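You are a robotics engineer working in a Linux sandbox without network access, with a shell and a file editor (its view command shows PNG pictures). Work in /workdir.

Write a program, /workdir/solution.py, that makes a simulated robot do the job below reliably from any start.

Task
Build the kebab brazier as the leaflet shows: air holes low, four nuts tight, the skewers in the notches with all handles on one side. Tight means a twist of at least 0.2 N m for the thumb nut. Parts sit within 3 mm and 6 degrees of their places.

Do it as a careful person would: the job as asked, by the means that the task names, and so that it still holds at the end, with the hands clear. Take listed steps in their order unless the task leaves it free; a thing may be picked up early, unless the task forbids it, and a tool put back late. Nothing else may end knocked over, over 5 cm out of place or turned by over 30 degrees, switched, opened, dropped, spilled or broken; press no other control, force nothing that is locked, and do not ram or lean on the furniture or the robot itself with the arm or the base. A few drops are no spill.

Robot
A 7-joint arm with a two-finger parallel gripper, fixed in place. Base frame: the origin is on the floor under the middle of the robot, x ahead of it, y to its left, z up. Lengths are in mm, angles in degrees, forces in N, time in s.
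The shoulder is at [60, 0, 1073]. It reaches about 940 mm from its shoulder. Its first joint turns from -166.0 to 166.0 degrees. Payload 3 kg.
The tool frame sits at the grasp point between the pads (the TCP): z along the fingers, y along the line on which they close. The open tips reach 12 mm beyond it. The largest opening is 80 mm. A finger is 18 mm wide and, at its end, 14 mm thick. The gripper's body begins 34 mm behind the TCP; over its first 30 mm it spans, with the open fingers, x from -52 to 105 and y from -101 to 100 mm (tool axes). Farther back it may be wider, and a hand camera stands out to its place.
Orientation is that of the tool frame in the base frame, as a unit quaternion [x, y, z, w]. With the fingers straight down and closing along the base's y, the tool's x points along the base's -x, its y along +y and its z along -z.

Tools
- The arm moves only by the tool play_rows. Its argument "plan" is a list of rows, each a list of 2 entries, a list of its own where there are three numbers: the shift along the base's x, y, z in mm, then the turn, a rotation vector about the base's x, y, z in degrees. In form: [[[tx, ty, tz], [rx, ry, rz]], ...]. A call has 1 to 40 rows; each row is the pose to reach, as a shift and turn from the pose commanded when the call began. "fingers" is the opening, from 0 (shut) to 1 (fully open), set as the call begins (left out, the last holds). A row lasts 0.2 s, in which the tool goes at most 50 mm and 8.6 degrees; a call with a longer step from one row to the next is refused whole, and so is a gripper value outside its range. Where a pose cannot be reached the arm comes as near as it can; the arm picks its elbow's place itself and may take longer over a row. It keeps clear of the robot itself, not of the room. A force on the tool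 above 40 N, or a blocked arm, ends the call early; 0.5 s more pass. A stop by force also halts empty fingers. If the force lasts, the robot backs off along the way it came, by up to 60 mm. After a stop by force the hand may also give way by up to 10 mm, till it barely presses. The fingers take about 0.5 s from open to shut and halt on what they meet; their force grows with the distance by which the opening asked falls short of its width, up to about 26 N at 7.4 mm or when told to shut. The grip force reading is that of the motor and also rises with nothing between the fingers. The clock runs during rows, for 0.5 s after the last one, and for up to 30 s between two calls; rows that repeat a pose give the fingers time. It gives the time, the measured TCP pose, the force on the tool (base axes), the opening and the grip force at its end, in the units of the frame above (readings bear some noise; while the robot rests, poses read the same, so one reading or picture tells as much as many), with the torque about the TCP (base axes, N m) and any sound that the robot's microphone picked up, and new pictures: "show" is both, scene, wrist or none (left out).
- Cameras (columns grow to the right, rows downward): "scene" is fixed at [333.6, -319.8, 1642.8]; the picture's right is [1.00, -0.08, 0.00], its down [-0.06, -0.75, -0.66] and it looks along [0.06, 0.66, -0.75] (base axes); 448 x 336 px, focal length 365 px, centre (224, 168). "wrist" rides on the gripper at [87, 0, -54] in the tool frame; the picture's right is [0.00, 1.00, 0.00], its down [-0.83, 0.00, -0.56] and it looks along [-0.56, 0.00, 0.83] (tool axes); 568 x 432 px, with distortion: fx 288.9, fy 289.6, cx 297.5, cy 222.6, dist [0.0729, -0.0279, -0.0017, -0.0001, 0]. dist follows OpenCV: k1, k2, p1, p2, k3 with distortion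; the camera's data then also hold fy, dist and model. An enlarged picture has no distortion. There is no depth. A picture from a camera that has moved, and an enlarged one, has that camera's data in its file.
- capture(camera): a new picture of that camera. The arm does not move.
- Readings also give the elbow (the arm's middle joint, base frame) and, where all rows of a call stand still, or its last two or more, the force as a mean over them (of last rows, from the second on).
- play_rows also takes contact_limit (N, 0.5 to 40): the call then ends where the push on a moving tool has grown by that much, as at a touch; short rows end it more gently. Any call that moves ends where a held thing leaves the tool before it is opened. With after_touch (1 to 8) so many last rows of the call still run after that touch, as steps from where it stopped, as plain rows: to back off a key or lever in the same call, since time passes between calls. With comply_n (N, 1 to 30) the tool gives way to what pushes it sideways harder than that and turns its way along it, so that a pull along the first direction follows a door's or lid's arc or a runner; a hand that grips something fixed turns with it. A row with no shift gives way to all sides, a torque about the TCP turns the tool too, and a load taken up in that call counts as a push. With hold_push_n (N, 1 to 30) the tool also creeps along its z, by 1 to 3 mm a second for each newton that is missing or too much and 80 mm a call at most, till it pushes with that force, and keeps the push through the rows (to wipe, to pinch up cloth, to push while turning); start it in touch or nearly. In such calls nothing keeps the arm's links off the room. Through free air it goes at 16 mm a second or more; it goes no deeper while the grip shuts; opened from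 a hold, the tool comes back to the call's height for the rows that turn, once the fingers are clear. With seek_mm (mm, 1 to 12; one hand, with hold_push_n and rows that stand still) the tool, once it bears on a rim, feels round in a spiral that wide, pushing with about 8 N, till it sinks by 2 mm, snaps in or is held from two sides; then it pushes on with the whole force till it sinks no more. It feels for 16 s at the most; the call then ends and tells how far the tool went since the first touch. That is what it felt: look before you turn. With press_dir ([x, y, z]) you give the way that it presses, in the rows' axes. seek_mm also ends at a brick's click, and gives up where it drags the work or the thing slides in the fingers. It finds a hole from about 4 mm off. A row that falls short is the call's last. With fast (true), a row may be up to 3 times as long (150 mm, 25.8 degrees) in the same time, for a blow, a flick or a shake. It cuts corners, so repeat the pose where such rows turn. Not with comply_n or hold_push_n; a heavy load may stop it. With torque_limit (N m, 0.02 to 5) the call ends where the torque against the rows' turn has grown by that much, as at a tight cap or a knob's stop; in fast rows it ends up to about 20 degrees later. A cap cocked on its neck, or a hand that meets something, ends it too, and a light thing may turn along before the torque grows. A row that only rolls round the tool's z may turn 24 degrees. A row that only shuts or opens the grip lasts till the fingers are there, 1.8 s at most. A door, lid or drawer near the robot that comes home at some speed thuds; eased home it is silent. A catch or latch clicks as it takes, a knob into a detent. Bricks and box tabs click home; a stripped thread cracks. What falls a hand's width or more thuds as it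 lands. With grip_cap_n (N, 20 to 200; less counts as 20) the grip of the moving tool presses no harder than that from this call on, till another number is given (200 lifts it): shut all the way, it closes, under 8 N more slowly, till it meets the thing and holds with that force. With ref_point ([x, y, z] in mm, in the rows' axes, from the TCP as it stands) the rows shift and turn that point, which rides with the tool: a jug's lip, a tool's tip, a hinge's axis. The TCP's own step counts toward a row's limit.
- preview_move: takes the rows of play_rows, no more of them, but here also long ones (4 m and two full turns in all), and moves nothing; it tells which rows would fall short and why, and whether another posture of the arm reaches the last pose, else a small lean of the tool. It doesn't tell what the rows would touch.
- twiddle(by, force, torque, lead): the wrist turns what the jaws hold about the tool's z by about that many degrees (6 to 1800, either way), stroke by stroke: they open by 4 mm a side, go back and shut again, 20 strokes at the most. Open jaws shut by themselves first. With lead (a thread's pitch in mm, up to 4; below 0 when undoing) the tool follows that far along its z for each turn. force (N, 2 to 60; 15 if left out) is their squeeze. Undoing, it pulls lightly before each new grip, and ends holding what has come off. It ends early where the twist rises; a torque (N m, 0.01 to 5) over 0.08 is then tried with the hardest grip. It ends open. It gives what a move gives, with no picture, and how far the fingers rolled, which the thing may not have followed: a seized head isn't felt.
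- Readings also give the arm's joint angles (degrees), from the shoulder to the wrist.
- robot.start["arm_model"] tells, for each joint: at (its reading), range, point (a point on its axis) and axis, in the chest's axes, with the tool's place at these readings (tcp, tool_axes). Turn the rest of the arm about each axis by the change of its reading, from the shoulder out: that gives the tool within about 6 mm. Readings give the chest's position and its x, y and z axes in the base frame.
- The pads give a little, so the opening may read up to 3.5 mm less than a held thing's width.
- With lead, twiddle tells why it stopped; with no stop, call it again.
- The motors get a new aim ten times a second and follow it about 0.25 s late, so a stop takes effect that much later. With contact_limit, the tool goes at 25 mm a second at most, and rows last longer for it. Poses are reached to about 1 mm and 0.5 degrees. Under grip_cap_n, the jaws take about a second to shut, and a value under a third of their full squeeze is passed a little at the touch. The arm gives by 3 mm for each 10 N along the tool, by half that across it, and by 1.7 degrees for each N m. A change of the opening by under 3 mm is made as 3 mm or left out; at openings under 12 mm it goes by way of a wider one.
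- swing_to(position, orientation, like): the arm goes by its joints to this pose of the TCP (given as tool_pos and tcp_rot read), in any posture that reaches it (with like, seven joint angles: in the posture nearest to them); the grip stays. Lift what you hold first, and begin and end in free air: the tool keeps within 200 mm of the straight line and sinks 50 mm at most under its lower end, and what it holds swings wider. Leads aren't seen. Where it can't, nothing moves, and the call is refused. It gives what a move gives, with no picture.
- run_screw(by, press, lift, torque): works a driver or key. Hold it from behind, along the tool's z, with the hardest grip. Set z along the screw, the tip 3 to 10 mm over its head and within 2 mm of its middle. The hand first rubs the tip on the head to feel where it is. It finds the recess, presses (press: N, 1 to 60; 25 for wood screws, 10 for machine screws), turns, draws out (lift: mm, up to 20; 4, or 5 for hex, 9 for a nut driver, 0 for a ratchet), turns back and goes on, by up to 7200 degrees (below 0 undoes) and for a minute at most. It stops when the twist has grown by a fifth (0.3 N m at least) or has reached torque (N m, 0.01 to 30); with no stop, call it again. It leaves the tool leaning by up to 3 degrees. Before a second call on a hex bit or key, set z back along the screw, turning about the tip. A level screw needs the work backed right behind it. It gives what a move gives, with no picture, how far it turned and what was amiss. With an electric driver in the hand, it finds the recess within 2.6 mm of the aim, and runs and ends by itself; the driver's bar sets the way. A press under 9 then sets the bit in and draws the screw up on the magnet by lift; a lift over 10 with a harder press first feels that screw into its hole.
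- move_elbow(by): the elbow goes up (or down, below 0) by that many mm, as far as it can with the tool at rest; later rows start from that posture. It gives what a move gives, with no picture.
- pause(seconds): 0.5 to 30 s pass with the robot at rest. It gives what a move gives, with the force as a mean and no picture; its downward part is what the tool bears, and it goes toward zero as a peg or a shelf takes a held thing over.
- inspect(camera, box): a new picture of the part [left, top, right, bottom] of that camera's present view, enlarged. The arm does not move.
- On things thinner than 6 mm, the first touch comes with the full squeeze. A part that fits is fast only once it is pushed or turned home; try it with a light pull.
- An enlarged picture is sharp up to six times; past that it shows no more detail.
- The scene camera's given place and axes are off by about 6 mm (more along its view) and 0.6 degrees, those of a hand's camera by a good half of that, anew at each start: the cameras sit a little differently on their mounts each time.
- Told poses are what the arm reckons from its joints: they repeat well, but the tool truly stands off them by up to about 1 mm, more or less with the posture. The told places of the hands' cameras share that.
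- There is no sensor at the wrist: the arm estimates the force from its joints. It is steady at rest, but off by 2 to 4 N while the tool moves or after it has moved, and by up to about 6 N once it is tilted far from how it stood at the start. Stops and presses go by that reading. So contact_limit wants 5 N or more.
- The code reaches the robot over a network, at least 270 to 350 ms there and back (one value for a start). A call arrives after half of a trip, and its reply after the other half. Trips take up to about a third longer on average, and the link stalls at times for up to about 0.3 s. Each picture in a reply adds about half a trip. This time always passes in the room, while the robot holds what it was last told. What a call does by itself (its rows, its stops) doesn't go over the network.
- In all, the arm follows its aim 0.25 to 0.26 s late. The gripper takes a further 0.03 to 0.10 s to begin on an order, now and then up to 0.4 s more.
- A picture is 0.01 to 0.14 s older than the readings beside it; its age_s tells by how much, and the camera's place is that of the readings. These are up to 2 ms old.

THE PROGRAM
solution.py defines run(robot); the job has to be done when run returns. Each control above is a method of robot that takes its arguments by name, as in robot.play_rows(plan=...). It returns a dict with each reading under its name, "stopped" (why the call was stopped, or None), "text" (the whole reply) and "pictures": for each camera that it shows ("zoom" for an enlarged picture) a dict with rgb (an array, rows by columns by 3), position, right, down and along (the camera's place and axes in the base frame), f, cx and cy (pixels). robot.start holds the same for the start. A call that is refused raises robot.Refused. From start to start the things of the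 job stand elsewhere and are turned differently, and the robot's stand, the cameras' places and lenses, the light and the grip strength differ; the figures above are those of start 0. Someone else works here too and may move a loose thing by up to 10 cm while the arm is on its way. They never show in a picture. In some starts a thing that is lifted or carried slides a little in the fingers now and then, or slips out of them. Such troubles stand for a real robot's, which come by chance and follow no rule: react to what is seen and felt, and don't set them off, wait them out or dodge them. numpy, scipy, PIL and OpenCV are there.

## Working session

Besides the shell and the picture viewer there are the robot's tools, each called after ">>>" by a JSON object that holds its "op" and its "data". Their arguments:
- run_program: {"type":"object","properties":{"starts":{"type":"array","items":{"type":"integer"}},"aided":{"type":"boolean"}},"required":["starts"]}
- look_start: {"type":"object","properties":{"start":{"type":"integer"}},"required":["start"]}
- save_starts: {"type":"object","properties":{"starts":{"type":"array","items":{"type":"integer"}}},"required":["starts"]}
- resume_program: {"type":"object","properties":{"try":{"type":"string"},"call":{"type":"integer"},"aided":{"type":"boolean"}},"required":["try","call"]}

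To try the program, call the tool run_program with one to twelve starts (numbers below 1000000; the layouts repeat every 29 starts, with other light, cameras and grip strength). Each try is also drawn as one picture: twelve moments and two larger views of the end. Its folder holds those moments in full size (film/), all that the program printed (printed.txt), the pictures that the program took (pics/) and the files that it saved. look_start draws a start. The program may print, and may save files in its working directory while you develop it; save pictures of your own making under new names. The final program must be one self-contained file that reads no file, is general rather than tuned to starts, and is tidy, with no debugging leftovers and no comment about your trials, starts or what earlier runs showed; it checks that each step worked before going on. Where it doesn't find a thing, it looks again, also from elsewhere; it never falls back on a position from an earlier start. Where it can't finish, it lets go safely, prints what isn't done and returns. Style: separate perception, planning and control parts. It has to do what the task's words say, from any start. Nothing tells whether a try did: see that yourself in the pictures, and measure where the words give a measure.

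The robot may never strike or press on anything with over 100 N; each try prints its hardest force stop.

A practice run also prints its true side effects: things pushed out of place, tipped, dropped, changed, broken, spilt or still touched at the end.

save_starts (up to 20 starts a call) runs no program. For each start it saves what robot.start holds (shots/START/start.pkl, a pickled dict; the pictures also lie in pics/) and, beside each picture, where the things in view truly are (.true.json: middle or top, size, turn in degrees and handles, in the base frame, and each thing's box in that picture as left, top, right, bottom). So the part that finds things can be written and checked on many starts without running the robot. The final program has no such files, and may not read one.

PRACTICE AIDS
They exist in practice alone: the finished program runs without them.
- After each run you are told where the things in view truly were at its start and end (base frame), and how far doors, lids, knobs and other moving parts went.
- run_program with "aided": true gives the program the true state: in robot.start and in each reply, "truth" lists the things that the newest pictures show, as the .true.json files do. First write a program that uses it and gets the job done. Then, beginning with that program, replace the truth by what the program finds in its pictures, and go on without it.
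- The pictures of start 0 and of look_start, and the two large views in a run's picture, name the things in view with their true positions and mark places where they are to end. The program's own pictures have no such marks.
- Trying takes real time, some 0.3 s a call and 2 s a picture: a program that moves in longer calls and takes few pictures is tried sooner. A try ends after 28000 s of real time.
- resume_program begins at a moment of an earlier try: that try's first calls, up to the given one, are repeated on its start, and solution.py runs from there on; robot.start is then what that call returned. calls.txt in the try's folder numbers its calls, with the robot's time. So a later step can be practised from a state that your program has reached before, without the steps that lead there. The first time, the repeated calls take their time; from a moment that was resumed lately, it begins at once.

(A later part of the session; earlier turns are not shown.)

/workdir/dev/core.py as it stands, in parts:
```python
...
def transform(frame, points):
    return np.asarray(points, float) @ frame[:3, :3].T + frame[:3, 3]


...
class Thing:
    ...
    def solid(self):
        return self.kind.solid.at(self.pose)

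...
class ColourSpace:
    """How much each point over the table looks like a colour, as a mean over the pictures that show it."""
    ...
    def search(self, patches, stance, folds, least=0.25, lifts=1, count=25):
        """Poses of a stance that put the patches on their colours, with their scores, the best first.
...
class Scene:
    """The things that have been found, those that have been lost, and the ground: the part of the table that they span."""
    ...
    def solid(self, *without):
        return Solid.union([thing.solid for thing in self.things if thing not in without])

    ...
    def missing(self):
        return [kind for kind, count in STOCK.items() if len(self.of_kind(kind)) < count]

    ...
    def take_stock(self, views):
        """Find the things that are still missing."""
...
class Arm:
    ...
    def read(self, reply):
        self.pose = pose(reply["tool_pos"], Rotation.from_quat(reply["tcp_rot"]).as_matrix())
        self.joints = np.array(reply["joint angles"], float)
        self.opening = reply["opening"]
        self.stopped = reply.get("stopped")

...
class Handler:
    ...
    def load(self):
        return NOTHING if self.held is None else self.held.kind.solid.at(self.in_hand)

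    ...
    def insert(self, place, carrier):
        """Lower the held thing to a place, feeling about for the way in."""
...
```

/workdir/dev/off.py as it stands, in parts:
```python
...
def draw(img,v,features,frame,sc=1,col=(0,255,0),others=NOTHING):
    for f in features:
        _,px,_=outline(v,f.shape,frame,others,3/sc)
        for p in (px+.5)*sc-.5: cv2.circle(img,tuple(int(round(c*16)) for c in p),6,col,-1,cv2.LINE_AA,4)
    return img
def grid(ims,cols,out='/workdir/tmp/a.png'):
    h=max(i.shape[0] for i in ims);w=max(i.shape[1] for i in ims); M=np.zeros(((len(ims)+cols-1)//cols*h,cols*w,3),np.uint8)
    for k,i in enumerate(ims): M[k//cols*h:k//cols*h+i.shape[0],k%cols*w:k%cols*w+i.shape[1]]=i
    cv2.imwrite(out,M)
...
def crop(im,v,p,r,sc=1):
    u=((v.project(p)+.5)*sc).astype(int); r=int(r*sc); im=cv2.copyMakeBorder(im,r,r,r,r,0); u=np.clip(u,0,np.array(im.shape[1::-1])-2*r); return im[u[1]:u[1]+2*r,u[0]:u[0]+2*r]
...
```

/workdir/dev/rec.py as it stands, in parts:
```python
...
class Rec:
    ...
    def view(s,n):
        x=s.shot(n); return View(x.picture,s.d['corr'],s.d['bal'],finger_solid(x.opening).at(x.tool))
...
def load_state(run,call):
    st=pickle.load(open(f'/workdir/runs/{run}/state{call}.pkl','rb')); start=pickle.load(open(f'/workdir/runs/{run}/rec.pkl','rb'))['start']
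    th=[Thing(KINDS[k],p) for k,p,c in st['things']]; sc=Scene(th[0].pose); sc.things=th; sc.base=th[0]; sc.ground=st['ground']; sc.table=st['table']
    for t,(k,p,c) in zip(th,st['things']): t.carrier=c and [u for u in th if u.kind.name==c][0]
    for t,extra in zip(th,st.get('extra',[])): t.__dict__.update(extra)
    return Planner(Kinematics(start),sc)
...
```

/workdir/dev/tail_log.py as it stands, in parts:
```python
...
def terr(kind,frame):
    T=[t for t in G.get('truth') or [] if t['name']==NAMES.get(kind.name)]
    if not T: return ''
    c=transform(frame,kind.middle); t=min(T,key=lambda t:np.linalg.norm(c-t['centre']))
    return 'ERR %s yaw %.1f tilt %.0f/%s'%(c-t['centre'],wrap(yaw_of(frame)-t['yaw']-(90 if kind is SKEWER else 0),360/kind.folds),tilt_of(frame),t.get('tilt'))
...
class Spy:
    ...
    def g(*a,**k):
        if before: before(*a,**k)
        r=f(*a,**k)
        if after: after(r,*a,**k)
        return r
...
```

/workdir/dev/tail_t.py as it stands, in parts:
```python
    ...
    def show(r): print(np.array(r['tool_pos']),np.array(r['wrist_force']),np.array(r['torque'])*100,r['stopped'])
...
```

View /workdir/runs/037_start33/film.png

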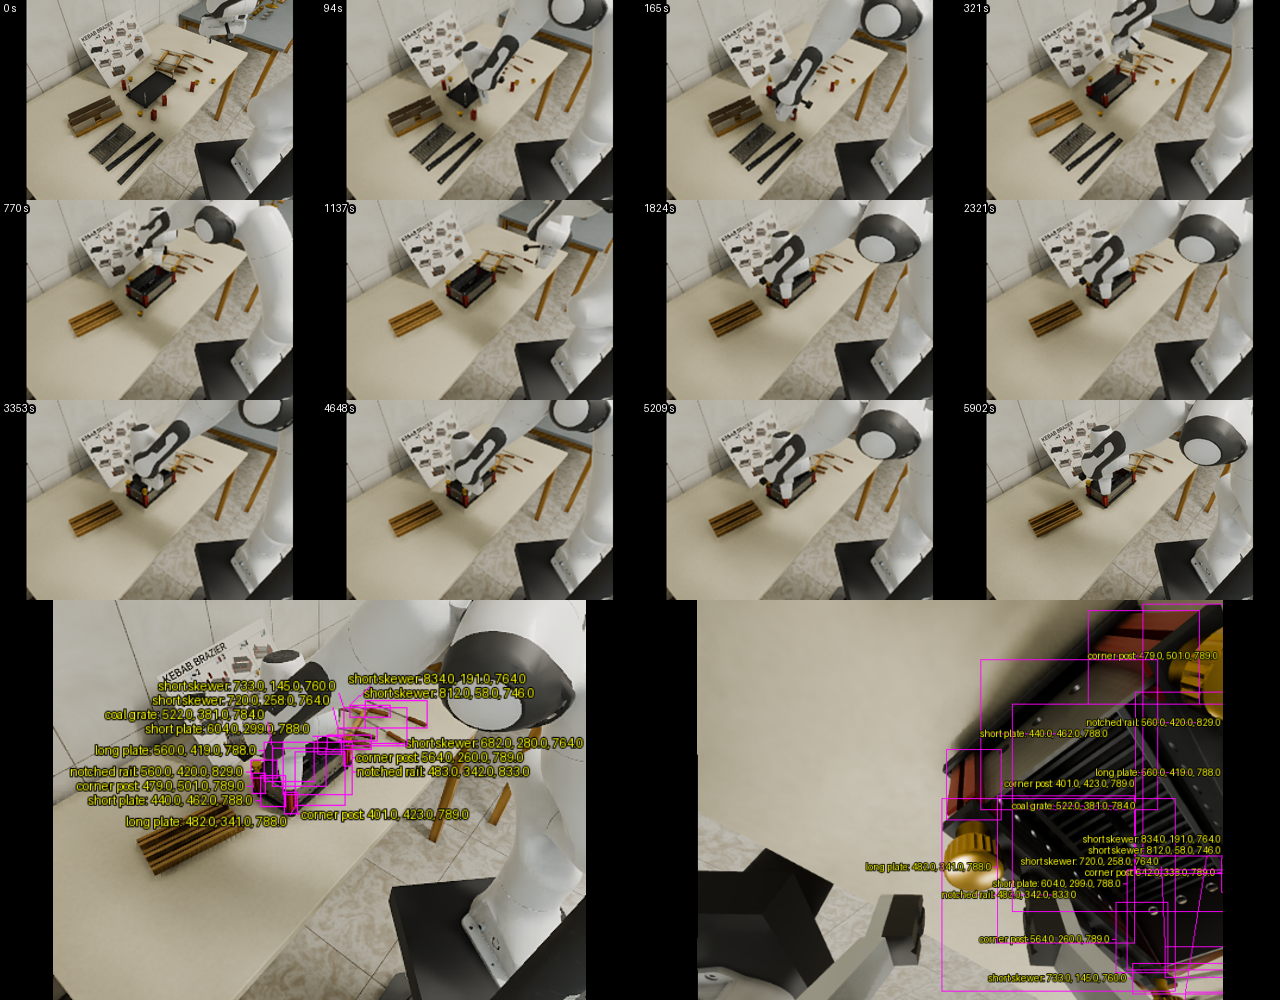

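```bash
cd /workdir && cat tmp/v1.py; grep -h -A12 "PLAN.*seat rail" runs/0{29,37,23,27}*/out.txt | grep "lower\|feel" | awk '{print $2,$3,$4,$5}' | tr '\n' ';'; grep REVIEW runs/037_start33/out.txt | head -2
```

```text
import sys; sys.path.insert(0,'/workdir/dev')
from rec import *
ims=[]
args=sys.argv[1:]; r=int(args[0]); sc=float(args[1]); cols=int(args[2]); pt=eval(args[3])
for a in args[4:]:
    run,ns=a.split(':'); R=Rec(run)
    for n in map(int,ns.split(',')):
        v=R.view(n); sc=float(args[1]) if abs(v.focal[0]-289)<5 else 1; im=show(v,sc)
        for e in R.events:
            if e['n']==n and r>=0:
                for f in KINDS[e['kind']].features: draw(im,v,[f],e['fit'][0],sc)
        if pt and abs(v.focal[0]-289)<5: im=crop(im,v,transform(R.shots[n]['tool'],pt),abs(r),sc)
        cv2.putText(im,run[-2:]+' %d'%n,(5,20),0,.7,(0,255,255),2); ims.append(im)
grid(ims,cols)
lower 6 gap 1.1;lower 6 gap -1.3;lower 6 gap -0.6;lower 6 gap -0.8;lower 6 gap 0.1;lower 6 gap -0.4;lower 6 gap 2.5;lower 6 gap 18.7;feel [-2.6, 1.3, -19.2];lower 6 gap 7.1;feel [-1.4, 1.2, -7.1];lower 6 gap -0.2;lower 6 gap 2.3;lower 6 gap 2.5;lower 6 gap 18.7;feel [-1.4, 0.9, -7.2];lower 6 gap 2.8;lower 6 gap 4.2;lower 6 gap 18.3;feel [-1.0, 0.3, -7.1];lower 6 gap 2.3;lower 6 gap -1.1;lower 6 gap 0.5;lower 6 gap -0.6;1614 REVIEW #461 nut
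2046 REVIEW #494 nut
```

```bash
cd /workdir && cat > tmp/v3.py <<'E'
import sys; sys.path.insert(0,'/workdir/dev')
from rec import *
R=Rec('037_start33'); sc=load_state('037_start33',428).scene
p=transform(sc.base.pose,(-115,-55,88))
ims=[]
for n in [268]+R.d['reviews'][0]['shots']+[420]:
    v=R.view(n); im=show(v,4); ims.append(crop(im,v,p,50,4))
grid(ims,3)
E
python3 tmp/v3.py
```

```text
(no output)
```

View /workdir/tmp/a.png

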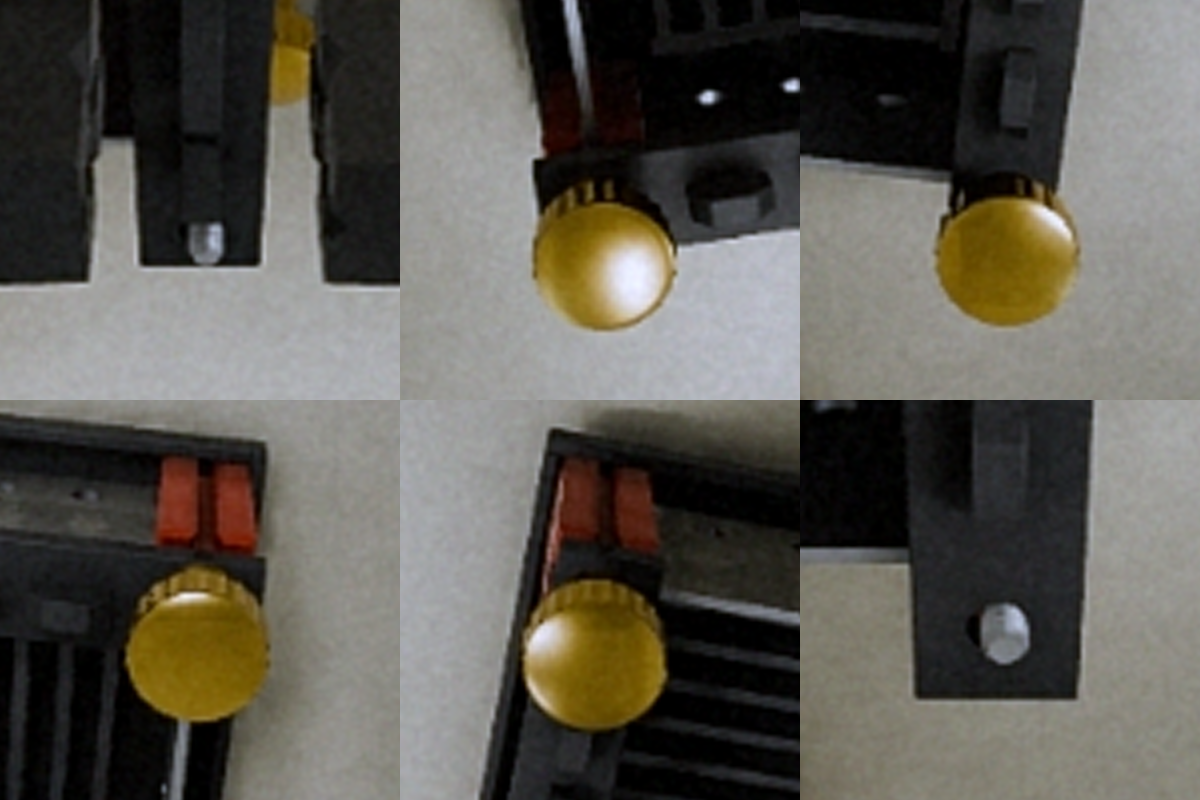

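```bash
cd /workdir && sed -n '/PLAN #598/,/SETBACK #646/p' runs/037_start38/out.txt | cut -c1-190; sed -n '598,612p' runs/037_start38/calls.txt | cut -c1-200; cat tmp/d5.py; cat dev/off.py | head -60
```

```text
1645 PLAN #598 seat skewer [433.  13.  11.] -> [ 76. -23.  89.] w5 x45 p-19 r0>p-21 r0 t0 cost 20 open 15.0 18.0
1650   see #601 skewer 117/127 [-1.3  1.2  0.1  0.3] ERR [ 0.3 -0.8  5.5] yaw -0.0 tilt 2/15
1653   see #603 skewer 107/177 [ 1.5 -0.  -0.1  0.1] ERR [-0.7 -1.8  5.5] yaw 0.1 tilt 2/15
1663 SETBACK #608 the fingers did not close on the skewer [array([435.,  13.,  11.])]
1686 REVIEW #622 skewer
1686   chk skewer rest 698/1051 [0.6 0.8 0.  0. ] 
1686   seek skewer 318/463
1686   chk skewer 35/457 [ 3.3 -6.5 -0.2 -0.8] ERR [  4.3 -10.1   5.5] yaw 173.3 tilt 2/120
1686   chk skewer 0/0 [0. 0. 0. 0.] ERR [ 26.8 -28.1   0.1] yaw -0.1 tilt 0/0
1686   FOUND skewer [415.  12.  13.] tilt 2 None ERR [-3.3  1.5  7.5] yaw 174.6 tilt 2/120
1686 PLAN #622 seat skewer [415.  12.  13.] -> [ 76. -23.  89.] w5 x5 p30 r0>p32 r0 t0 cost 23 open 15.0 18.0
1692   see #625 skewer 122/158 [-0.   3.   0.   1.6] ERR [-1.  -0.4  7.5] yaw 176.2 tilt 2/120
1695   see #627 skewer 170/217 [-0.5  0.2  0.   0.1] ERR [-0.5 -0.2  7.5] yaw 176.2 tilt 2/120
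1704 SETBACK #632 the fingers did not close on the skewer [array([418.,  12.,  13.])]
1732 REVIEW #646 skewer
1732   chk skewer rest 688/1072 [ 0.  -0.1  0.  -0. ] 
1732   seek skewer 315/455
1732   chk skewer 199/460 [ 0.6 -2.4 -0.  -0.3] ERR [ 1.3 -3.2  7.5] yaw 179.9 tilt 2/135
1732   chk skewer 0/0 [0. 0. 0. 0.] ERR [ 26.8 -28.1   0.1] yaw -0.1 tilt 0/0
1732   FOUND skewer [414.  12.   2.] tilt 4 None ERR [ 0.2 -2.1 -4. ] yaw 178.9 tilt 4/135
1732 SETBACK #646 no skewer can be taken [array([414.,  12.,   2.])]
598 1645.2 s capture
599 1648.7 s swing_to
600 1650.0 s pause
601 1650.4 s capture
602 1652.7 s play_rows
603 1653.1 s capture
604 1654.6 s play_rows
605 1657.0 s play_rows
606 1659.2 s play_rows
607 1660.5 s play_rows
608 1662.6 s play_rows
609 1664.8 s play_rows
610 1668.3 s swing_to
611 1669.7 s pause
612 1671.9 s play_rows
import sys; sys.path.insert(0,'/workdir/dev')
from off import *
import core
core.DEBUG=len(sys.argv)==2
for s in sys.argv[1:]:
    vs,corr,bal,B,st=replay(s if '_' in s else f'0{18+int(s)//10}_start{s}'); t0=time.time()
    sc=Scene(B); sc.take_stock(vs); pickle.dump((corr,bal,B,[(t.kind.name,t.pose) for t in sc.things],st),open(f'/workdir/tmp/scene{s.split("start")[-1]}.pkl','wb'))
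    E={}
    for t in sc.things:
        e=terr(t.kind,t.pose,st['truth'])
        if e is not None: E.setdefault(t.kind.name[:6],[]).append('%.1f/%.1f'%(np.linalg.norm(e[:3]),e[3]))
    print(s,'z %.1f'%B[2,3],'corr',(corr[:3,3]-HE2[int(s)][0][:3]) if s.isdigit() and int(s) in HE2 else '',[k.name for k in sc.missing()],'; '.join(k+' '+' '.join(v) for k,v in E.items()))
    if core.DEBUG:
        ims=[]
        for v in [vs[i] for i in(1,3,6,7,8,9)]:
            im=show(v)
            for t in sc.things: draw(im,v,t.kind.features,t.pose,others=sc.solid(t))
            ims.append(im)
        grid(ims,3)
import sys,pickle,json,time; sys.path.insert(0,'/workdir/dev')
from core import *
np.set_printoptions(suppress=True,precision=2,linewidth=220)
def load(run):
    d=pickle.load(open(f'/workdir/runs/{run}/log.pkl','rb'))
    if isinstance(d,list): return {l['name']:l for l in d},None
    return {l['name']:l for l in d['L']},d['start']
HE2=pickle.load(open('/workdir/tmp/HE2.pkl','rb'))
def show(v,sc=1,gain=150): return cv2.resize(np.clip(v.rgb[...,::-1]*gain,0,255).astype(np.uint8),None,fx=sc,fy=sc,interpolation=cv2.INTER_CUBIC).copy()
def draw(img,v,features,frame,sc=1,col=(0,255,0),others=NOTHING):
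    for f in features:
        _,px,_=outline(v,f.shape,frame,others,3/sc)
        for p in (px+.5)*sc-.5: cv2.circle(img,tuple(int(round(c*16)) for c in p),6,col,-1,cv2.LINE_AA,4)
    return img
def grid(ims,cols,out='/workdir/tmp/a.png'):
    h=max(i.shape[0] for i in ims);w=max(i.shape[1] for i in ims); M=np.zeros(((len(ims)+cols-1)//cols*h,cols*w,3),np.uint8)
    for k,i in enumerate(ims): M[k//cols*h:k//cols*h+i.shape[0],k%cols*w:k%cols*w+i.shape[1]]=i
    cv2.imwrite(out,M)
NAMES={'post':'corner post','rail':'notched rail','grate':'coal grate','skewer':'short skewer','long plate':'long plate','short plate':'short plate'}
def terr(kind,frame,truth):
    c=transform(frame,kind.middle); T=[t for t in truth if t['name']==NAMES.get(kind.name)]
    if not T: return None
    t=min(T,key=lambda t:np.linalg.norm(c-t['centre']))
    return np.r_[c-t['centre'],wrap(yaw_of(frame)-t['yaw']-(90 if kind is SKEWER else 0),360/max(kind.folds,1))]
def mkshot(l): return Shot(dict(l['pic'],position=transform(l['tool'],(87,0,-54.4))),l['tool'],l['opening'])
def survey(s):
    import os
    D,st=load(f'008_start{s}')
    names=[n for n in D if n[:2]=='sv' and 'z' not in n or n[:3]=='cal']
    shots=[mkshot(D[n]) for n in names]
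    c=work_centre(st['pictures']['scene']); c[2]=750
    bal=table_balance([x.picture for x in shots[:5]],c)
    pads=pad_view(shots,bal); first=inverse(pads.told)@pads.pose
    vs=[View(x.picture,first,bal,finger_solid(x.opening).at(x.tool)) for x in shots]
    b=level_pose(*HE2[s][2][:2],740,HE2[s][2][3])
    corr,B=calibrate(vs,pads,shots[0],b)
    return vs,corr,bal,B,st
def crop(im,v,p,r,sc=1):
    u=((v.project(p)+.5)*sc).astype(int); r=int(r*sc); im=cv2.copyMakeBorder(im,r,r,r,r,0); u=np.clip(u,0,np.array(im.shape[1::-1])-2*r); return im[u[1]:u[1]+2*r,u[0]:u[0]+2*r]
def replay(run):
    d=pickle.load(open(f'/workdir/runs/{run}/survey.pkl','rb')); shots=[Shot(*s) for s in d['shots']]; st=d['start']
    c=work_centre(st['pictures']['scene']); bal=table_balance([x.picture for x in shots[:3]],c)
    pads=pad_view(shots[:3],bal); first=inverse(pads.told)@pads.pose
    V=lambda x,bal:View(x.picture,first,bal,finger_solid(x.opening).at(x.tool))
    b=find_base([V(x,bal) for x in shots[:3]],c); shots=shots[:13]
    bal=table_balance([x.picture for x in shots],b[:3,3]); vs=[V(x,bal) for x in shots]
    corr,B=calibrate(vs,pad_view(shots,bal),shots[0],b)
    return vs,corr,bal,max(BASE.twins(B),key=lambda t:t[:2,1]@B[:2,3]),st
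```

```bash
cd /workdir && cat src/15_colours.py src/35_search.py; sed -n 1,216p src/30_camera.py
```

```text
# ----------------------------------------------------------------------------
# Colours, in pictures that are balanced to make the table a neutral 1
# ----------------------------------------------------------------------------

Colour = namedtuple("Colour", "likeness contrast")


def ramp(value, none, full):
    return np.clip((value - none) / (full - none), 0, 1)


def excess(rgb, first, second):
    return (rgb[..., first] - rgb[..., second]) / (rgb[..., first] + rgb[..., second] + 0.08)


def tinted(rgb, lowest, highest, strength):
    """Likeness to a warm colour whose hue (0 red, 90 yellow) lies in a range."""
    reddish, yellowish = excess(rgb, 0, 1), excess(rgb, 1, 2)
    hue = np.degrees(np.arctan2(yellowish, reddish))
    return (ramp(np.hypot(reddish, yellowish), 0.6 * strength, strength)
            * ramp(hue, lowest - 4, lowest + 4) * ramp(hue, highest + 4, highest - 4))


def logarithm(rgb):
    return np.log(np.maximum(rgb, 0) + 0.05)


def darkness(rgb):
    return -logarithm(rgb.mean(-1)) / 1.4


def gleam(rgb):
    """Likeness to a thin line that is colder and lighter than both its sides."""
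    return ramp(cv2.morphologyEx(excess(rgb, 2, 0) - 0.3 * darkness(rgb), cv2.MORPH_TOPHAT, np.ones((9, 9))), 0.03, 0.15)


def dots(rgb):
    """Likeness to a small spot that differs from what lies round it on every side."""
    strokes = [np.ones((1, 15), np.uint8), np.ones((15, 1), np.uint8), np.eye(11, dtype=np.uint8),
               np.eye(11, dtype=np.uint8)[::-1]]
    spots = [np.min([cv2.morphologyEx(image, hat, stroke) for stroke in strokes], axis=0)
             for image in (darkness(rgb), 1.5 * excess(rgb, 0, 2)) for hat in (cv2.MORPH_TOPHAT, cv2.MORPH_BLACKHAT)]
    return ramp(np.max(spots, axis=0), 0.015, 0.07)


def stripes(rgb):
    """Likeness to close bars that are not of wood."""
    ridges = cv2.morphologyEx(darkness(rgb), cv2.MORPH_CLOSE, np.ones((9, 9))) - darkness(rgb)
    ridges = ramp(ridges, 0.03, 0.1) * ramp(excess(rgb, 0, 2), 0.25, 0.15)
    return ramp(cv2.GaussianBlur(ridges, (0, 0), 4), 0.15, 0.35)


def glinting(measure):
    """A measure with the pale highlights in it filled in."""
    disc = cv2.getStructuringElement(cv2.MORPH_ELLIPSE, (15, 15))

    def filled(rgb):
        plain = measure(rgb).astype(np.float32)
        return plain + ramp(rgb.mean(-1), 0.9, 1.1) * (cv2.morphologyEx(plain, cv2.MORPH_CLOSE, disc) - plain)

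    return filled


BLACK = Colour(lambda rgb: ramp(rgb.mean(-1), 0.62, 0.45) * ramp(excess(rgb, 0, 2), 0.15, 0.05), darkness)
IRON = Colour(stripes, lambda rgb: 3 * excess(rgb, 2, 0) + 0.3 * darkness(rgb))
SHEEN = Colour(None, lambda rgb: -2 * darkness(rgb))
INK = Colour(lambda rgb: ramp(rgb.mean(-1), 0.75, 0.5), darkness)
RED = Colour(lambda rgb: tinted(rgb, -40, 30, 0.3), lambda rgb: 2 * excess(rgb, 0, 1))
BROWN = Colour(lambda rgb: tinted(rgb, 33, 60, 0.2), lambda rgb: 2.5 * excess(rgb, 0, 1) + 0.5 * darkness(rgb))
WOOD = Colour(lambda rgb: tinted(rgb, 50, 82, 0.22), lambda rgb: 1.8 * excess(rgb, 0, 2) + 0.3 * darkness(rgb))
BRASS = Colour(glinting(lambda rgb: tinted(rgb, 72, 100, 0.2)),
               glinting(lambda rgb: 0.7 * np.tanh(4 * excess(rgb, 1, 2))))
STEEL = Colour(lambda rgb: ramp(excess(rgb, 2, 0), 0.02, 0.06) * ramp(rgb.mean(-1), 0.3, 0.45),
               lambda rgb: 2.5 * excess(rgb, 2, 0))
GLEAM = Colour(gleam, STEEL.contrast)
HOLE = Colour(dots, None)
MIRROR = Colour(None, None)
# ----------------------------------------------------------------------------
# Perception: finding things by the colours that several pictures agree on
# ----------------------------------------------------------------------------

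def spread_out(points, count):
    """Some of the points, as far from each other as may be."""
    chosen = [int(np.linalg.norm(points - points.mean(0), axis=1).argmin())]
    gaps = np.full(len(points), np.inf)
    while len(chosen) < min(count, len(points)):
        gaps = np.minimum(gaps, np.linalg.norm(points - points[chosen[-1]], axis=1))
        chosen.append(int(gaps.argmax()))
    return points[chosen]


def probe_points(patch, margin=7.0, count=30):
    """Points within a coloured solid and points just beside it, as seen from above."""
    within = patch.grown(-3).skin(4.0)
    skin = patch.skin(3.0)
    around = (skin[:, None] + margin * np.array([heading(way) for way in range(0, 360, 45)])).reshape(-1, 3)
    beside = around[cKDTree(skin[:, :2]).query(around[:, :2])[0] > margin - 1]
    return spread_out(within, count), spread_out(beside, count)


class ColourSpace:
    """How much each point over the table looks like a colour, as a mean over the pictures that show it."""

    STOREY = 4.0

    def __init__(self, views, centre, reach, height=104.0, cell=2.5, known=(), quorum=0.5):
        self.views = views
        self.known = list(known)
        self.origin = np.array(centre, float) - (reach, reach, 0)
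        self.step = np.array([cell, cell, self.STOREY])
        self.shape = np.array([2 * reach / cell + 1, 2 * reach / cell + 1, height / self.STOREY + 1]).astype(int)
        self.volumes = {}
        self.coverage = np.maximum(self.gather([view.clear() for view in views], 20.0), 20.0 * quorum).astype(np.uint8)

    def gather(self, images, gain, divisor=None):
        volume = np.zeros(self.shape[::-1], np.uint8)
        for storey in range(self.shape[2]):
            plane = np.c_[np.diag(self.step)[:, :2], self.origin + UP * storey * self.STOREY]
            total = np.zeros(self.shape[1::-1], np.float32)
            for view, image in zip(self.views, images):
                mapping = view.matrix @ inverse(view.pose)[:3] @ np.vstack([plane, UP])
                total += cv2.warpPerspective(image, mapping, tuple(self.shape[:2]),
                                             flags=cv2.INTER_LINEAR | cv2.WARP_INVERSE_MAP)
            volume[storey] = np.clip(total * gain / (1 if divisor is None else divisor[storey]), 0, 255)
        return volume

    def volume(self, colour):
        """The likeness to a colour, less what the known things of that colour account for."""
        if colour not in self.volumes:
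            known = Solid.union(thing.solid.grown(2) for thing in self.known
                                if thing.kind is LEAFLET or colour in thing.kind.colours)
            images = [view.cue(colour.likeness) * view.clear() * (1 - view.mask(known)) for view in self.views]
            self.volumes[colour] = self.gather(images, 255 * 20.0, self.coverage)
        return self.volumes[colour]

    def cells(self, points):
        cells = np.clip(np.rint((points - self.origin) / self.step).astype(int), 0, self.shape - 1)
        return (cells[..., 2] * self.shape[1] + cells[..., 1]) * self.shape[0] + cells[..., 0]

    def search(self, patches, stance, folds, least=0.25, lifts=1, count=25):
        """Poses of a stance that put the patches on their colours, with their scores, the best first.

        It is tried at so many lifts, two storeys apart.
        """
        solids = [patch.solid.at(stance) for patch in patches]
        probes = [probe_points(solid, 3 * self.step[0]) for solid in solids]
        anchor = probes[0][0][0]
        storey = int(np.clip(round(anchor[2] / self.STOREY), 0, self.shape[2] - 1))
        seeds = np.argwhere(self.volume(patches[0].colour)[storey::2][:lifts] > 100)[:, ::-1] * (1, 1, 2)
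        seeds = seeds[(seeds[:, 0] + 3 * seeds[:, 1]) % (1 + min(len(seeds) // 3000, 4)) == 0] * self.step + self.origin
        to_anchor = shift(-anchor[0], -anchor[1])
        radius = np.linalg.norm((probes[0][1] - anchor)[:, :2], axis=1).max()
        yaws = np.arange(0, 360 / folds, np.degrees(1.6 * self.step[0] / radius))
        middle = self.origin + self.step * (self.shape // 2) * (1, 1, 0)
        starts = self.cells(seeds)[:, None] - self.cells(middle)
        scores = np.zeros((len(yaws), len(seeds)))
        for (index, yaw), (patch, sides) in product(enumerate(yaws), zip(patches, probes)):
            for sign, points in zip((1, -1), sides):
                cells = starts + self.cells(transform(level_pose(*middle, yaw) @ to_anchor, points))
                scores[index] += sign * self.volume(patch.colour).take(cells, mode="clip").mean(1)
        best, turns, found = scores.max(0) / 255 / len(patches), yaws[scores.argmax(0)], []
        while len(best) and best.max() > least and len(found) < count:
            index = best.argmax()
            frame = level_pose(*seeds[index], turns[index]) @ to_anchor
            found.append((float(best[index]), frame @ stance))
            best[solids[0].at(frame).grown(6).contains(seeds + UP * anchor[2])] = 0
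            best[index] = 0
        return found
# ----------------------------------------------------------------------------
# Perception: pictures, and the fit of a known shape to its outline in them
# ----------------------------------------------------------------------------

class View:
    """A straightened, balanced picture with its camera's pose and what of the hand is in the way."""

    def __init__(self, picture, correction=np.eye(4), balance=np.ones(3), hand=NOTHING):
        self.focal = np.array([picture["f"], picture.get("fy", picture["f"])], float)
        self.centre = np.array([picture["cx"], picture["cy"]], float) - 0.5
        self.size = np.array(picture["rgb"].shape[1::-1])
        self.matrix = np.r_[np.c_[np.diag(self.focal), self.centre], [UP]]
        columns, rows = cv2.initUndistortRectifyMap(self.matrix, np.array(picture.get("dist", np.zeros(5)), float),
                                                    None, self.matrix, tuple(self.size), cv2.CV_32FC1)
        straight = cv2.remap(picture["rgb"], columns, rows, cv2.INTER_CUBIC, borderMode=cv2.BORDER_REPLICATE)
        self.rgb = straight.astype(np.float32) * np.float32(balance)
        self.valid = (columns > 1) & (columns < self.size[0] - 2) & (rows > 1) & (rows < self.size[1] - 2)
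        left, _, right = np.linalg.svd(np.array([picture["right"], picture["down"], picture["along"]], float).T)
        self.told = pose(picture["position"], left @ right)
        self.pose = self.told @ correction
        self.hand = hand
        self.cues = {}

    @property
    def position(self):
        return self.pose[:3, 3]

    def cue(self, measure):
        if measure not in self.cues:
            self.cues[measure] = measure(cv2.GaussianBlur(self.rgb, (0, 0), 0.7)).astype(np.float32)
        return self.cues[measure]

    def pixels(self, local):
        return local[..., :2] / np.maximum(local[..., 2:], 1e-3) * self.focal + self.centre

    def project(self, points):
        return self.pixels(transform(inverse(self.pose), points))

    def rays(self, pixels):
        """Directions in the camera's frame, 1 deep."""
        return np.c_[(np.reshape(pixels, (-1, 2)) - self.centre) / self.focal, np.ones(np.size(pixels) // 2)]

    def at_height(self, pixels, height):
        rays = self.rays(pixels) @ self.pose[:3, :3].T
        return self.position + rays * ((height - self.position[2]) / np.minimum(rays[:, 2], -1e-3))[:, None]

    def pixel_size(self, point):
        return float(np.linalg.norm(point - self.position) / self.focal[0])

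    def mask(self, solid):
        """The pixels that a solid covers."""
        image = np.zeros(self.rgb.shape[:2], np.uint8)
        for corners in map(rim, solid.at(inverse(self.pose)).corners()):
            if corners is not None:
                cv2.fillConvexPoly(image, np.round(np.clip(self.pixels(corners), -3e4, 3e4)).astype(np.int32), 1)
        return image

    def clear(self):
        """1 where the picture shows the room, 0 where it shows the hand or nothing."""
        if "clear" not in self.cues:
            blocked = cv2.dilate(self.mask(self.hand), np.ones((5, 5), np.uint8)) > 0
            self.cues["clear"] = (self.valid & ~blocked).astype(np.float32)
        return self.cues["clear"]


def sample(image, pixels):
    """Interpolated values at pixels; 0 outside of the picture."""
    pixels = np.atleast_2d(np.float32(np.clip(pixels, -100, 1e4)))
    if not pixels.size:
        return np.zeros(pixels.shape[:-1] + image.shape[2:])
    values = cv2.remap(image, pixels.reshape(len(pixels), -1, 2), None, cv2.INTER_LINEAR)
    return values.reshape(pixels.shape[:-1] + image.shape[2:])


def rim(piece, near=8.0):
    """The corners, in order, of the outline of a convex piece that is given in a camera's frame."""
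    ahead, behind = piece[piece[:, 2] >= near], piece[piece[:, 2] < near]
    if len(ahead) and len(behind):
        share = (ahead[:, None, 2:] - near) / (ahead[:, None, 2:] - behind[None, :, 2:])
        ahead = np.vstack([ahead, (ahead[:, None] * (1 - share) + behind[None] * share).reshape(-1, 3)])
    if len(ahead) < 3:
        return None
    order = cv2.convexHull((1000 * ahead[:, :2] / ahead[:, 2:]).astype(np.float32), returnPoints=False)[:, 0]
    return ahead[order] if len(order) > 2 else None


def outline(view, shape, frame, others=NOTHING, spacing=4.0):
    """Points of a shape's visible outline (in its own frame), their pixels and outward normals."""
    to_camera = inverse(view.pose) @ frame
    rims = [corners for corners in map(rim, placed(to_camera, shape)) if corners is not None]
    flats = [view.pixels(corners) for corners in rims]
    sides = [np.roll(flat, -1, 0) - flat for flat in flats]
    outwards = [unit(np.c_[side[:, 1], -side[:, 0]]) for side in sides]
    points, normals, owners = [np.zeros((0, 3))], [np.zeros((0, 2))], [np.zeros(0)]
    for index, (corners, side) in enumerate(zip(rims, sides)):
        run = np.r_[0, np.cumsum(np.linalg.norm(side, axis=1))]
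        marks = np.arange(min(spacing, run[-1]) / 2, run[-1], spacing)
        first = np.clip(np.searchsorted(run, marks) - 1, 0, None)
        start, end = corners[first], np.roll(corners, -1, 0)[first]
        share = ((marks - run[first]) / np.diff(run)[first])[:, None]
        share = share / end[:, 2:] / (share / end[:, 2:] + (1 - share) / start[:, 2:])
        points.append(start + (end - start) * share)
        normals.append(outwards[index][first])
        owners.append(np.full(len(marks), index))
    points, normals, owners = map(np.concatenate, (points, normals, owners))
    pixels = view.pixels(points)
    keep = sample(view.clear(), pixels[:, None] + normals[:, None] * [[-3], [3]]).min(1, initial=1) > 0.99
    for index, (flat, outward) in enumerate(zip(flats, outwards)):
        keep &= (owners == index) | np.any((pixels + 2.5 * normals) @ outward.T > np.sum(flat * outward, 1), axis=1)
    keep[keep] = ~others.hides(view.position, transform(view.pose, points[keep]), 1.0)
    return transform(inverse(to_camera), points[keep]), pixels[keep], normals[keep]


def find_edges(view, colour, pixels, normals, reach):
    """How far along each normal the colour ends, in pixels; NaN where no edge shows."""
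    if not len(pixels):
        return np.zeros(0)
    steps = np.arange(-np.ceil(reach) - 4, np.ceil(reach) + 4.1, 0.5)
    lines = pixels[:, None] + normals[:, None] * steps[None, :, None]
    if colour is MIRROR:
        slopes = gaussian_filter1d(sample(view.cue(logarithm), lines), 2.0, axis=1, order=1)
        drop = 7.0 * np.linalg.norm(slopes + 1.5 * (slopes - slopes.mean(2, keepdims=True)), axis=2)
    else:
        drop = -6.5 * gaussian_filter1d(sample(view.cue(colour.contrast), lines), 2.0, axis=1, order=1)
    usable = minimum_filter1d(sample(view.clear(), lines), 9, axis=1) > 0.99
    peaks = usable & (np.abs(steps) <= reach) & (drop >= np.roll(drop, 1, 1)) & (drop >= np.roll(drop, -1, 1))
    strength = np.where(peaks, drop, 0) * (1 - 0.4 * np.abs(steps) / reach)
    best = np.clip(strength.argmax(1), 8, len(steps) - 9)
    rows = np.arange(len(best))[:, None]
    found = strength.max(1) > 0.12

    # Colour ratios are not linear in the blur, so the edge itself is placed by plain intensity.
    window = sample(view.rgb, lines)[rows, best[:, None] + np.arange(-8, 9)]
    contrast = unit(window[:, 2:5].mean(1) - window[:, 12:15].mean(1))
    slope = -gaussian_filter1d(np.einsum("nsc,nc->ns", window, contrast), 1.4, axis=1, order=1)
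    peak = slope[:, 5:12].argmax(1) + 5
    before, at, after = slope[rows, peak[:, None] + np.arange(-1, 2)].T
    fraction = np.clip(0.5 * (before - after) / np.minimum(before - 2 * at + after, -1e-6), -1, 1)
    return np.where(found, steps[best] + 0.5 * (peak - 8 + fraction), np.nan)


Edges = namedtuple("Edges", "points pixels normals")


class Fit(namedtuple("Fit", "pose count tried")):
    """A pose, with the number of outline points that agree with it and of those that should show."""

    @property
    def support(self):
        return self.count / max(self.tried, 1)


def merit(fit):
    return fit.count * fit.support ** 2


def match_outline(view, features, frame, reach, others=NOTHING):
    """The edges near the expected outlines, and the number of outline points that were tried."""
    matches, tried = [], 0
    for feature in features:
        points, pixels, normals = outline(view, feature.shape, frame, others)
        offsets = find_edges(view, feature.colour, pixels, normals, reach)
        good = np.isfinite(offsets)
        matches.append((points[good], (pixels + normals * offsets[:, None])[good], normals[good]))
        tried += len(points)
    return Edges(*map(np.vstack, zip(*matches))), tried


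def edge_errors(view, to_camera, edges):
    return np.sum((view.pixels(transform(to_camera, edges.points)) - edges.pixels) * edges.normals, axis=1)


def robust_solve(errors, start, spread, scale, rounds=4):
    """Gauss-Newton with outliers weighted down and a prior of that spread about zero."""
    values = np.array(start, float)
    prior = 1.0 / np.asarray(spread, float) ** 2
    error = errors(values)
    jacobian = np.stack([(errors(values + 0.01 * axis) - error) / 0.01 for axis in np.eye(len(values))], 1)
    for _ in range(rounds):
        weighted = jacobian.T / (1 + (error / scale) ** 2) ** 2 / max(scale, 1.0) ** 2
        values -= np.linalg.solve(weighted @ jacobian + np.diag(prior), weighted @ error + prior * values)
        error = errors(values)
    return values


def fit_pose(views, features, guess, spread, search, pivot=np.eye(4), others=NOTHING):
    """Refine a thing's pose from its outlines.

    spread is the expected error of the guess along and about the axes of pivot (a frame on the
    thing), 0 where it is exact. search is how far off, in mm, the outline may lie at first.
    """
    spread = np.asarray(spread, float)
    free = spread > 0

    def moved(values):
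        step = np.zeros(6)
        step[free] = values
        return guess @ pivot @ nudge(step) @ inverse(pivot)

    def errors(values):
        frame = moved(values)
        return np.concatenate([edge_errors(view, camera @ frame, edges)
                               for view, camera, (edges, _) in zip(views, cameras, matches)])

    cameras = [inverse(view.pose) for view in views]
    grains = [view.pixel_size(transform(guess, pivot[:3, 3])) for view in views]
    finest = min(grains, default=1.0)
    values = np.zeros(free.sum())
    for reach in np.geomspace(max(search / finest, 3.0), 2.5, 2 + int(np.log2(1 + search / finest))):
        matches = [match_outline(view, features, moved(values), max(reach * finest / grain, 2.5), others)
                   for view, grain in zip(views, grains)]
        tried = sum(count for _, count in matches)
        if sum(len(edges.points) for edges, _ in matches) < 6:
            return Fit(guess, 0, tried)
        values = robust_solve(errors, values, spread[free], max(0.55 * reach, 0.8))
    return Fit(moved(values), int(np.sum(np.abs(errors(values)) < max(1.2, 0.7 / finest))), tried)
```

```bash
cd /workdir && cat >> dev/rec.py <<'E'
def survey_case(run):
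    import re
    R=Rec(run); first=int(re.search(r'(?:PLAN|SETBACK) #(\d+)',open(R.dir+'/out.txt').read()).group(1))
    ns=[n for n in R.shots if n<=first]; st=pickle.load(open(f'{R.dir}/state{first}.pkl','rb'))
    truth={}
    for n in ns:
        for t in R.shots[n]['truth'] or []: truth[t['name'],tuple(np.round(t['centre']))]=t
    return R,[R.view(n) for n in ns],st,list(truth.values())
E
cat > tmp/d6.py <<'E'
import sys; sys.path.insert(0,'/workdir/dev')
from rec import *
for run in sys.argv[1:]:
    R,vs,st,T=survey_case(run)
    sc=Scene(st['things'][0][1]); sc.take_stock(vs[:13]); m=sc.missing()
    if m: sc.take_stock(vs)
    E={}
    for t in sc.things:
        e=terr(t.kind,t.pose,T)
        if e is not None: E.setdefault(t.kind.name[:6],[]).append('%.1f/%.1f'%(np.linalg.norm(e[:3]),e[3]) if np.linalg.norm(e[:3])>2.5 or abs(e[3])>2 else '.')
    print(run,len(vs),[k.name for k in m],[k.name for k in sc.missing()],'; '.join(k+' '+' '.join(v) for k,v in E.items()),flush=True)
if len(sys.argv)==2:
    ims=[]
    for v in [vs[i] for i in(1,7,8,9,10,11)]:
        im=show(v)
        for t in sc.things: draw(im,v,t.kind.features,t.pose,others=sc.solid(t))
        ims.append(im)
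    grid(ims,3)
E
python3 tmp/d6.py 037_start35
```

```text
037_start35 19 ['skewer rest', 'post'] ['post'] grate .; rail . .; long p . .; short  . .; post . .; skewer . . . . .
```

View /workdir/tmp/a.png

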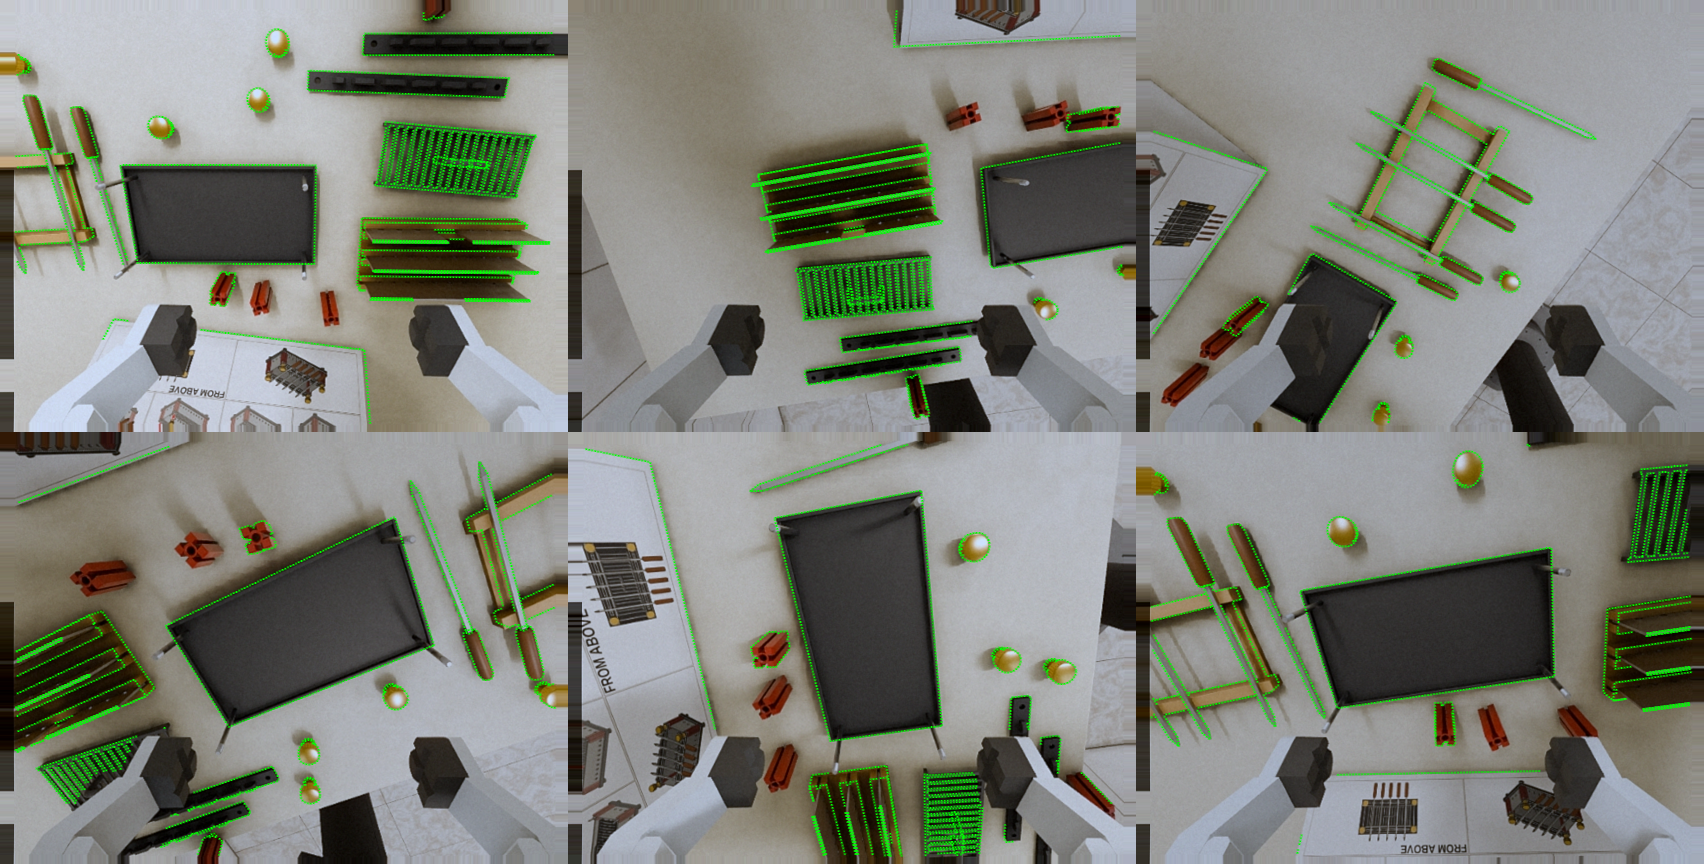

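```bash
cd /workdir && cat > tmp/d7.py <<'E'
import sys; sys.path.insert(0,'/workdir/dev')
from rec import *
R,vs,st,T=survey_case(sys.argv[1])
oe=Scene.examine
def ex(s,k,g,v):
    f=oe(s,k,g,v); e=terr(k,f.pose,T)
    print(k.name,g[:3,3].round(),'%d/%d %.2f'%(f.count,f.tried,f.support),e if e is not None else ''); return f
Scene.examine=ex
os_=ColourSpace.search
def se(s,p,*a,**k):
    r=os_(s,p,*a,**k); print('   scores',[round(x[0],2) for x in r][:9]); return r
ColourSpace.search=se
sc=Scene(st['things'][0][1]); sc.take_stock(vs[:13])
E
python3 tmp/d7.py 037_start35
```

```text
   scores [0.61, 0.32, 0.25]
grate [314. 550. 740.] 2192/2911 0.75 [ 0.9   0.86 -0.06  0.17]
   scores [0.62, 0.57, 0.37, 0.34, 0.31, 0.3, 0.29, 0.26]
rail [301. 428. 740.] 474/492 0.96 [0.86 0.95 0.44 0.01]
rail [216. 448. 740.] 499/529 0.94 [ 0.58  0.78  0.44 -0.03]
   scores [0.57]
rack [413. 651. 740.] 1158/1724 0.67 
   scores [0.47, 0.33, 0.26]
skewer rest [804. 153. 740.] 268/816 0.33 
skewer rest [ 696. -295.  740.] 24/190 0.13 
   scores [0.47, 0.32, 0.25]
post [222. 388. 740.] 103/127 0.81 [ 0.38  0.66  0.44 -0.46]
post [677. 454. 740.] 156/178 0.88 [ 0.02  0.14  0.44 -0.47]
   scores [0.66, 0.66, 0.64, 0.61, 0.49, 0.39, 0.27, 0.26]
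nut [445. 316. 740.] 91/136 0.67 
nut [385. 289. 740.] 93/137 0.68 
nut [560. 248. 740.] 85/129 0.66 
nut [630.  74. 740.] 85/124 0.69 
   scores [0.69, 0.51, 0.46, 0.46, 0.44, 0.43, 0.42, 0.42, 0.42]
leaflet [736. 537. 740.] 279/315 0.89 
   scores [0.66, 0.63, 0.4, 0.37, 0.36, 0.34, 0.32, 0.31, 0.3]
   scores [0.56, 0.56, 0.55, 0.51, 0.42, 0.38, 0.38, 0.32, 0.32]
   scores [0.68, 0.6, 0.38, 0.37, 0.37, 0.37, 0.36, 0.34, 0.3]
skewer [970. 157. 772.] 112/178 0.63 [-0.23 -1.21  0.47  0.11]
skewer [587. 104. 746.] 308/480 0.64 [0.27 0.47 0.47 0.14]
skewer [721. 199. 765.] 407/510 0.80 [0.12 0.82 0.94 0.39]
skewer [788. 142. 765.] 362/417 0.87 [ 0.36 -0.01  0.94  0.36]
skewer [818. 109. 765.] 270/291 0.93 [1.28 0.7  0.94 0.29]
```

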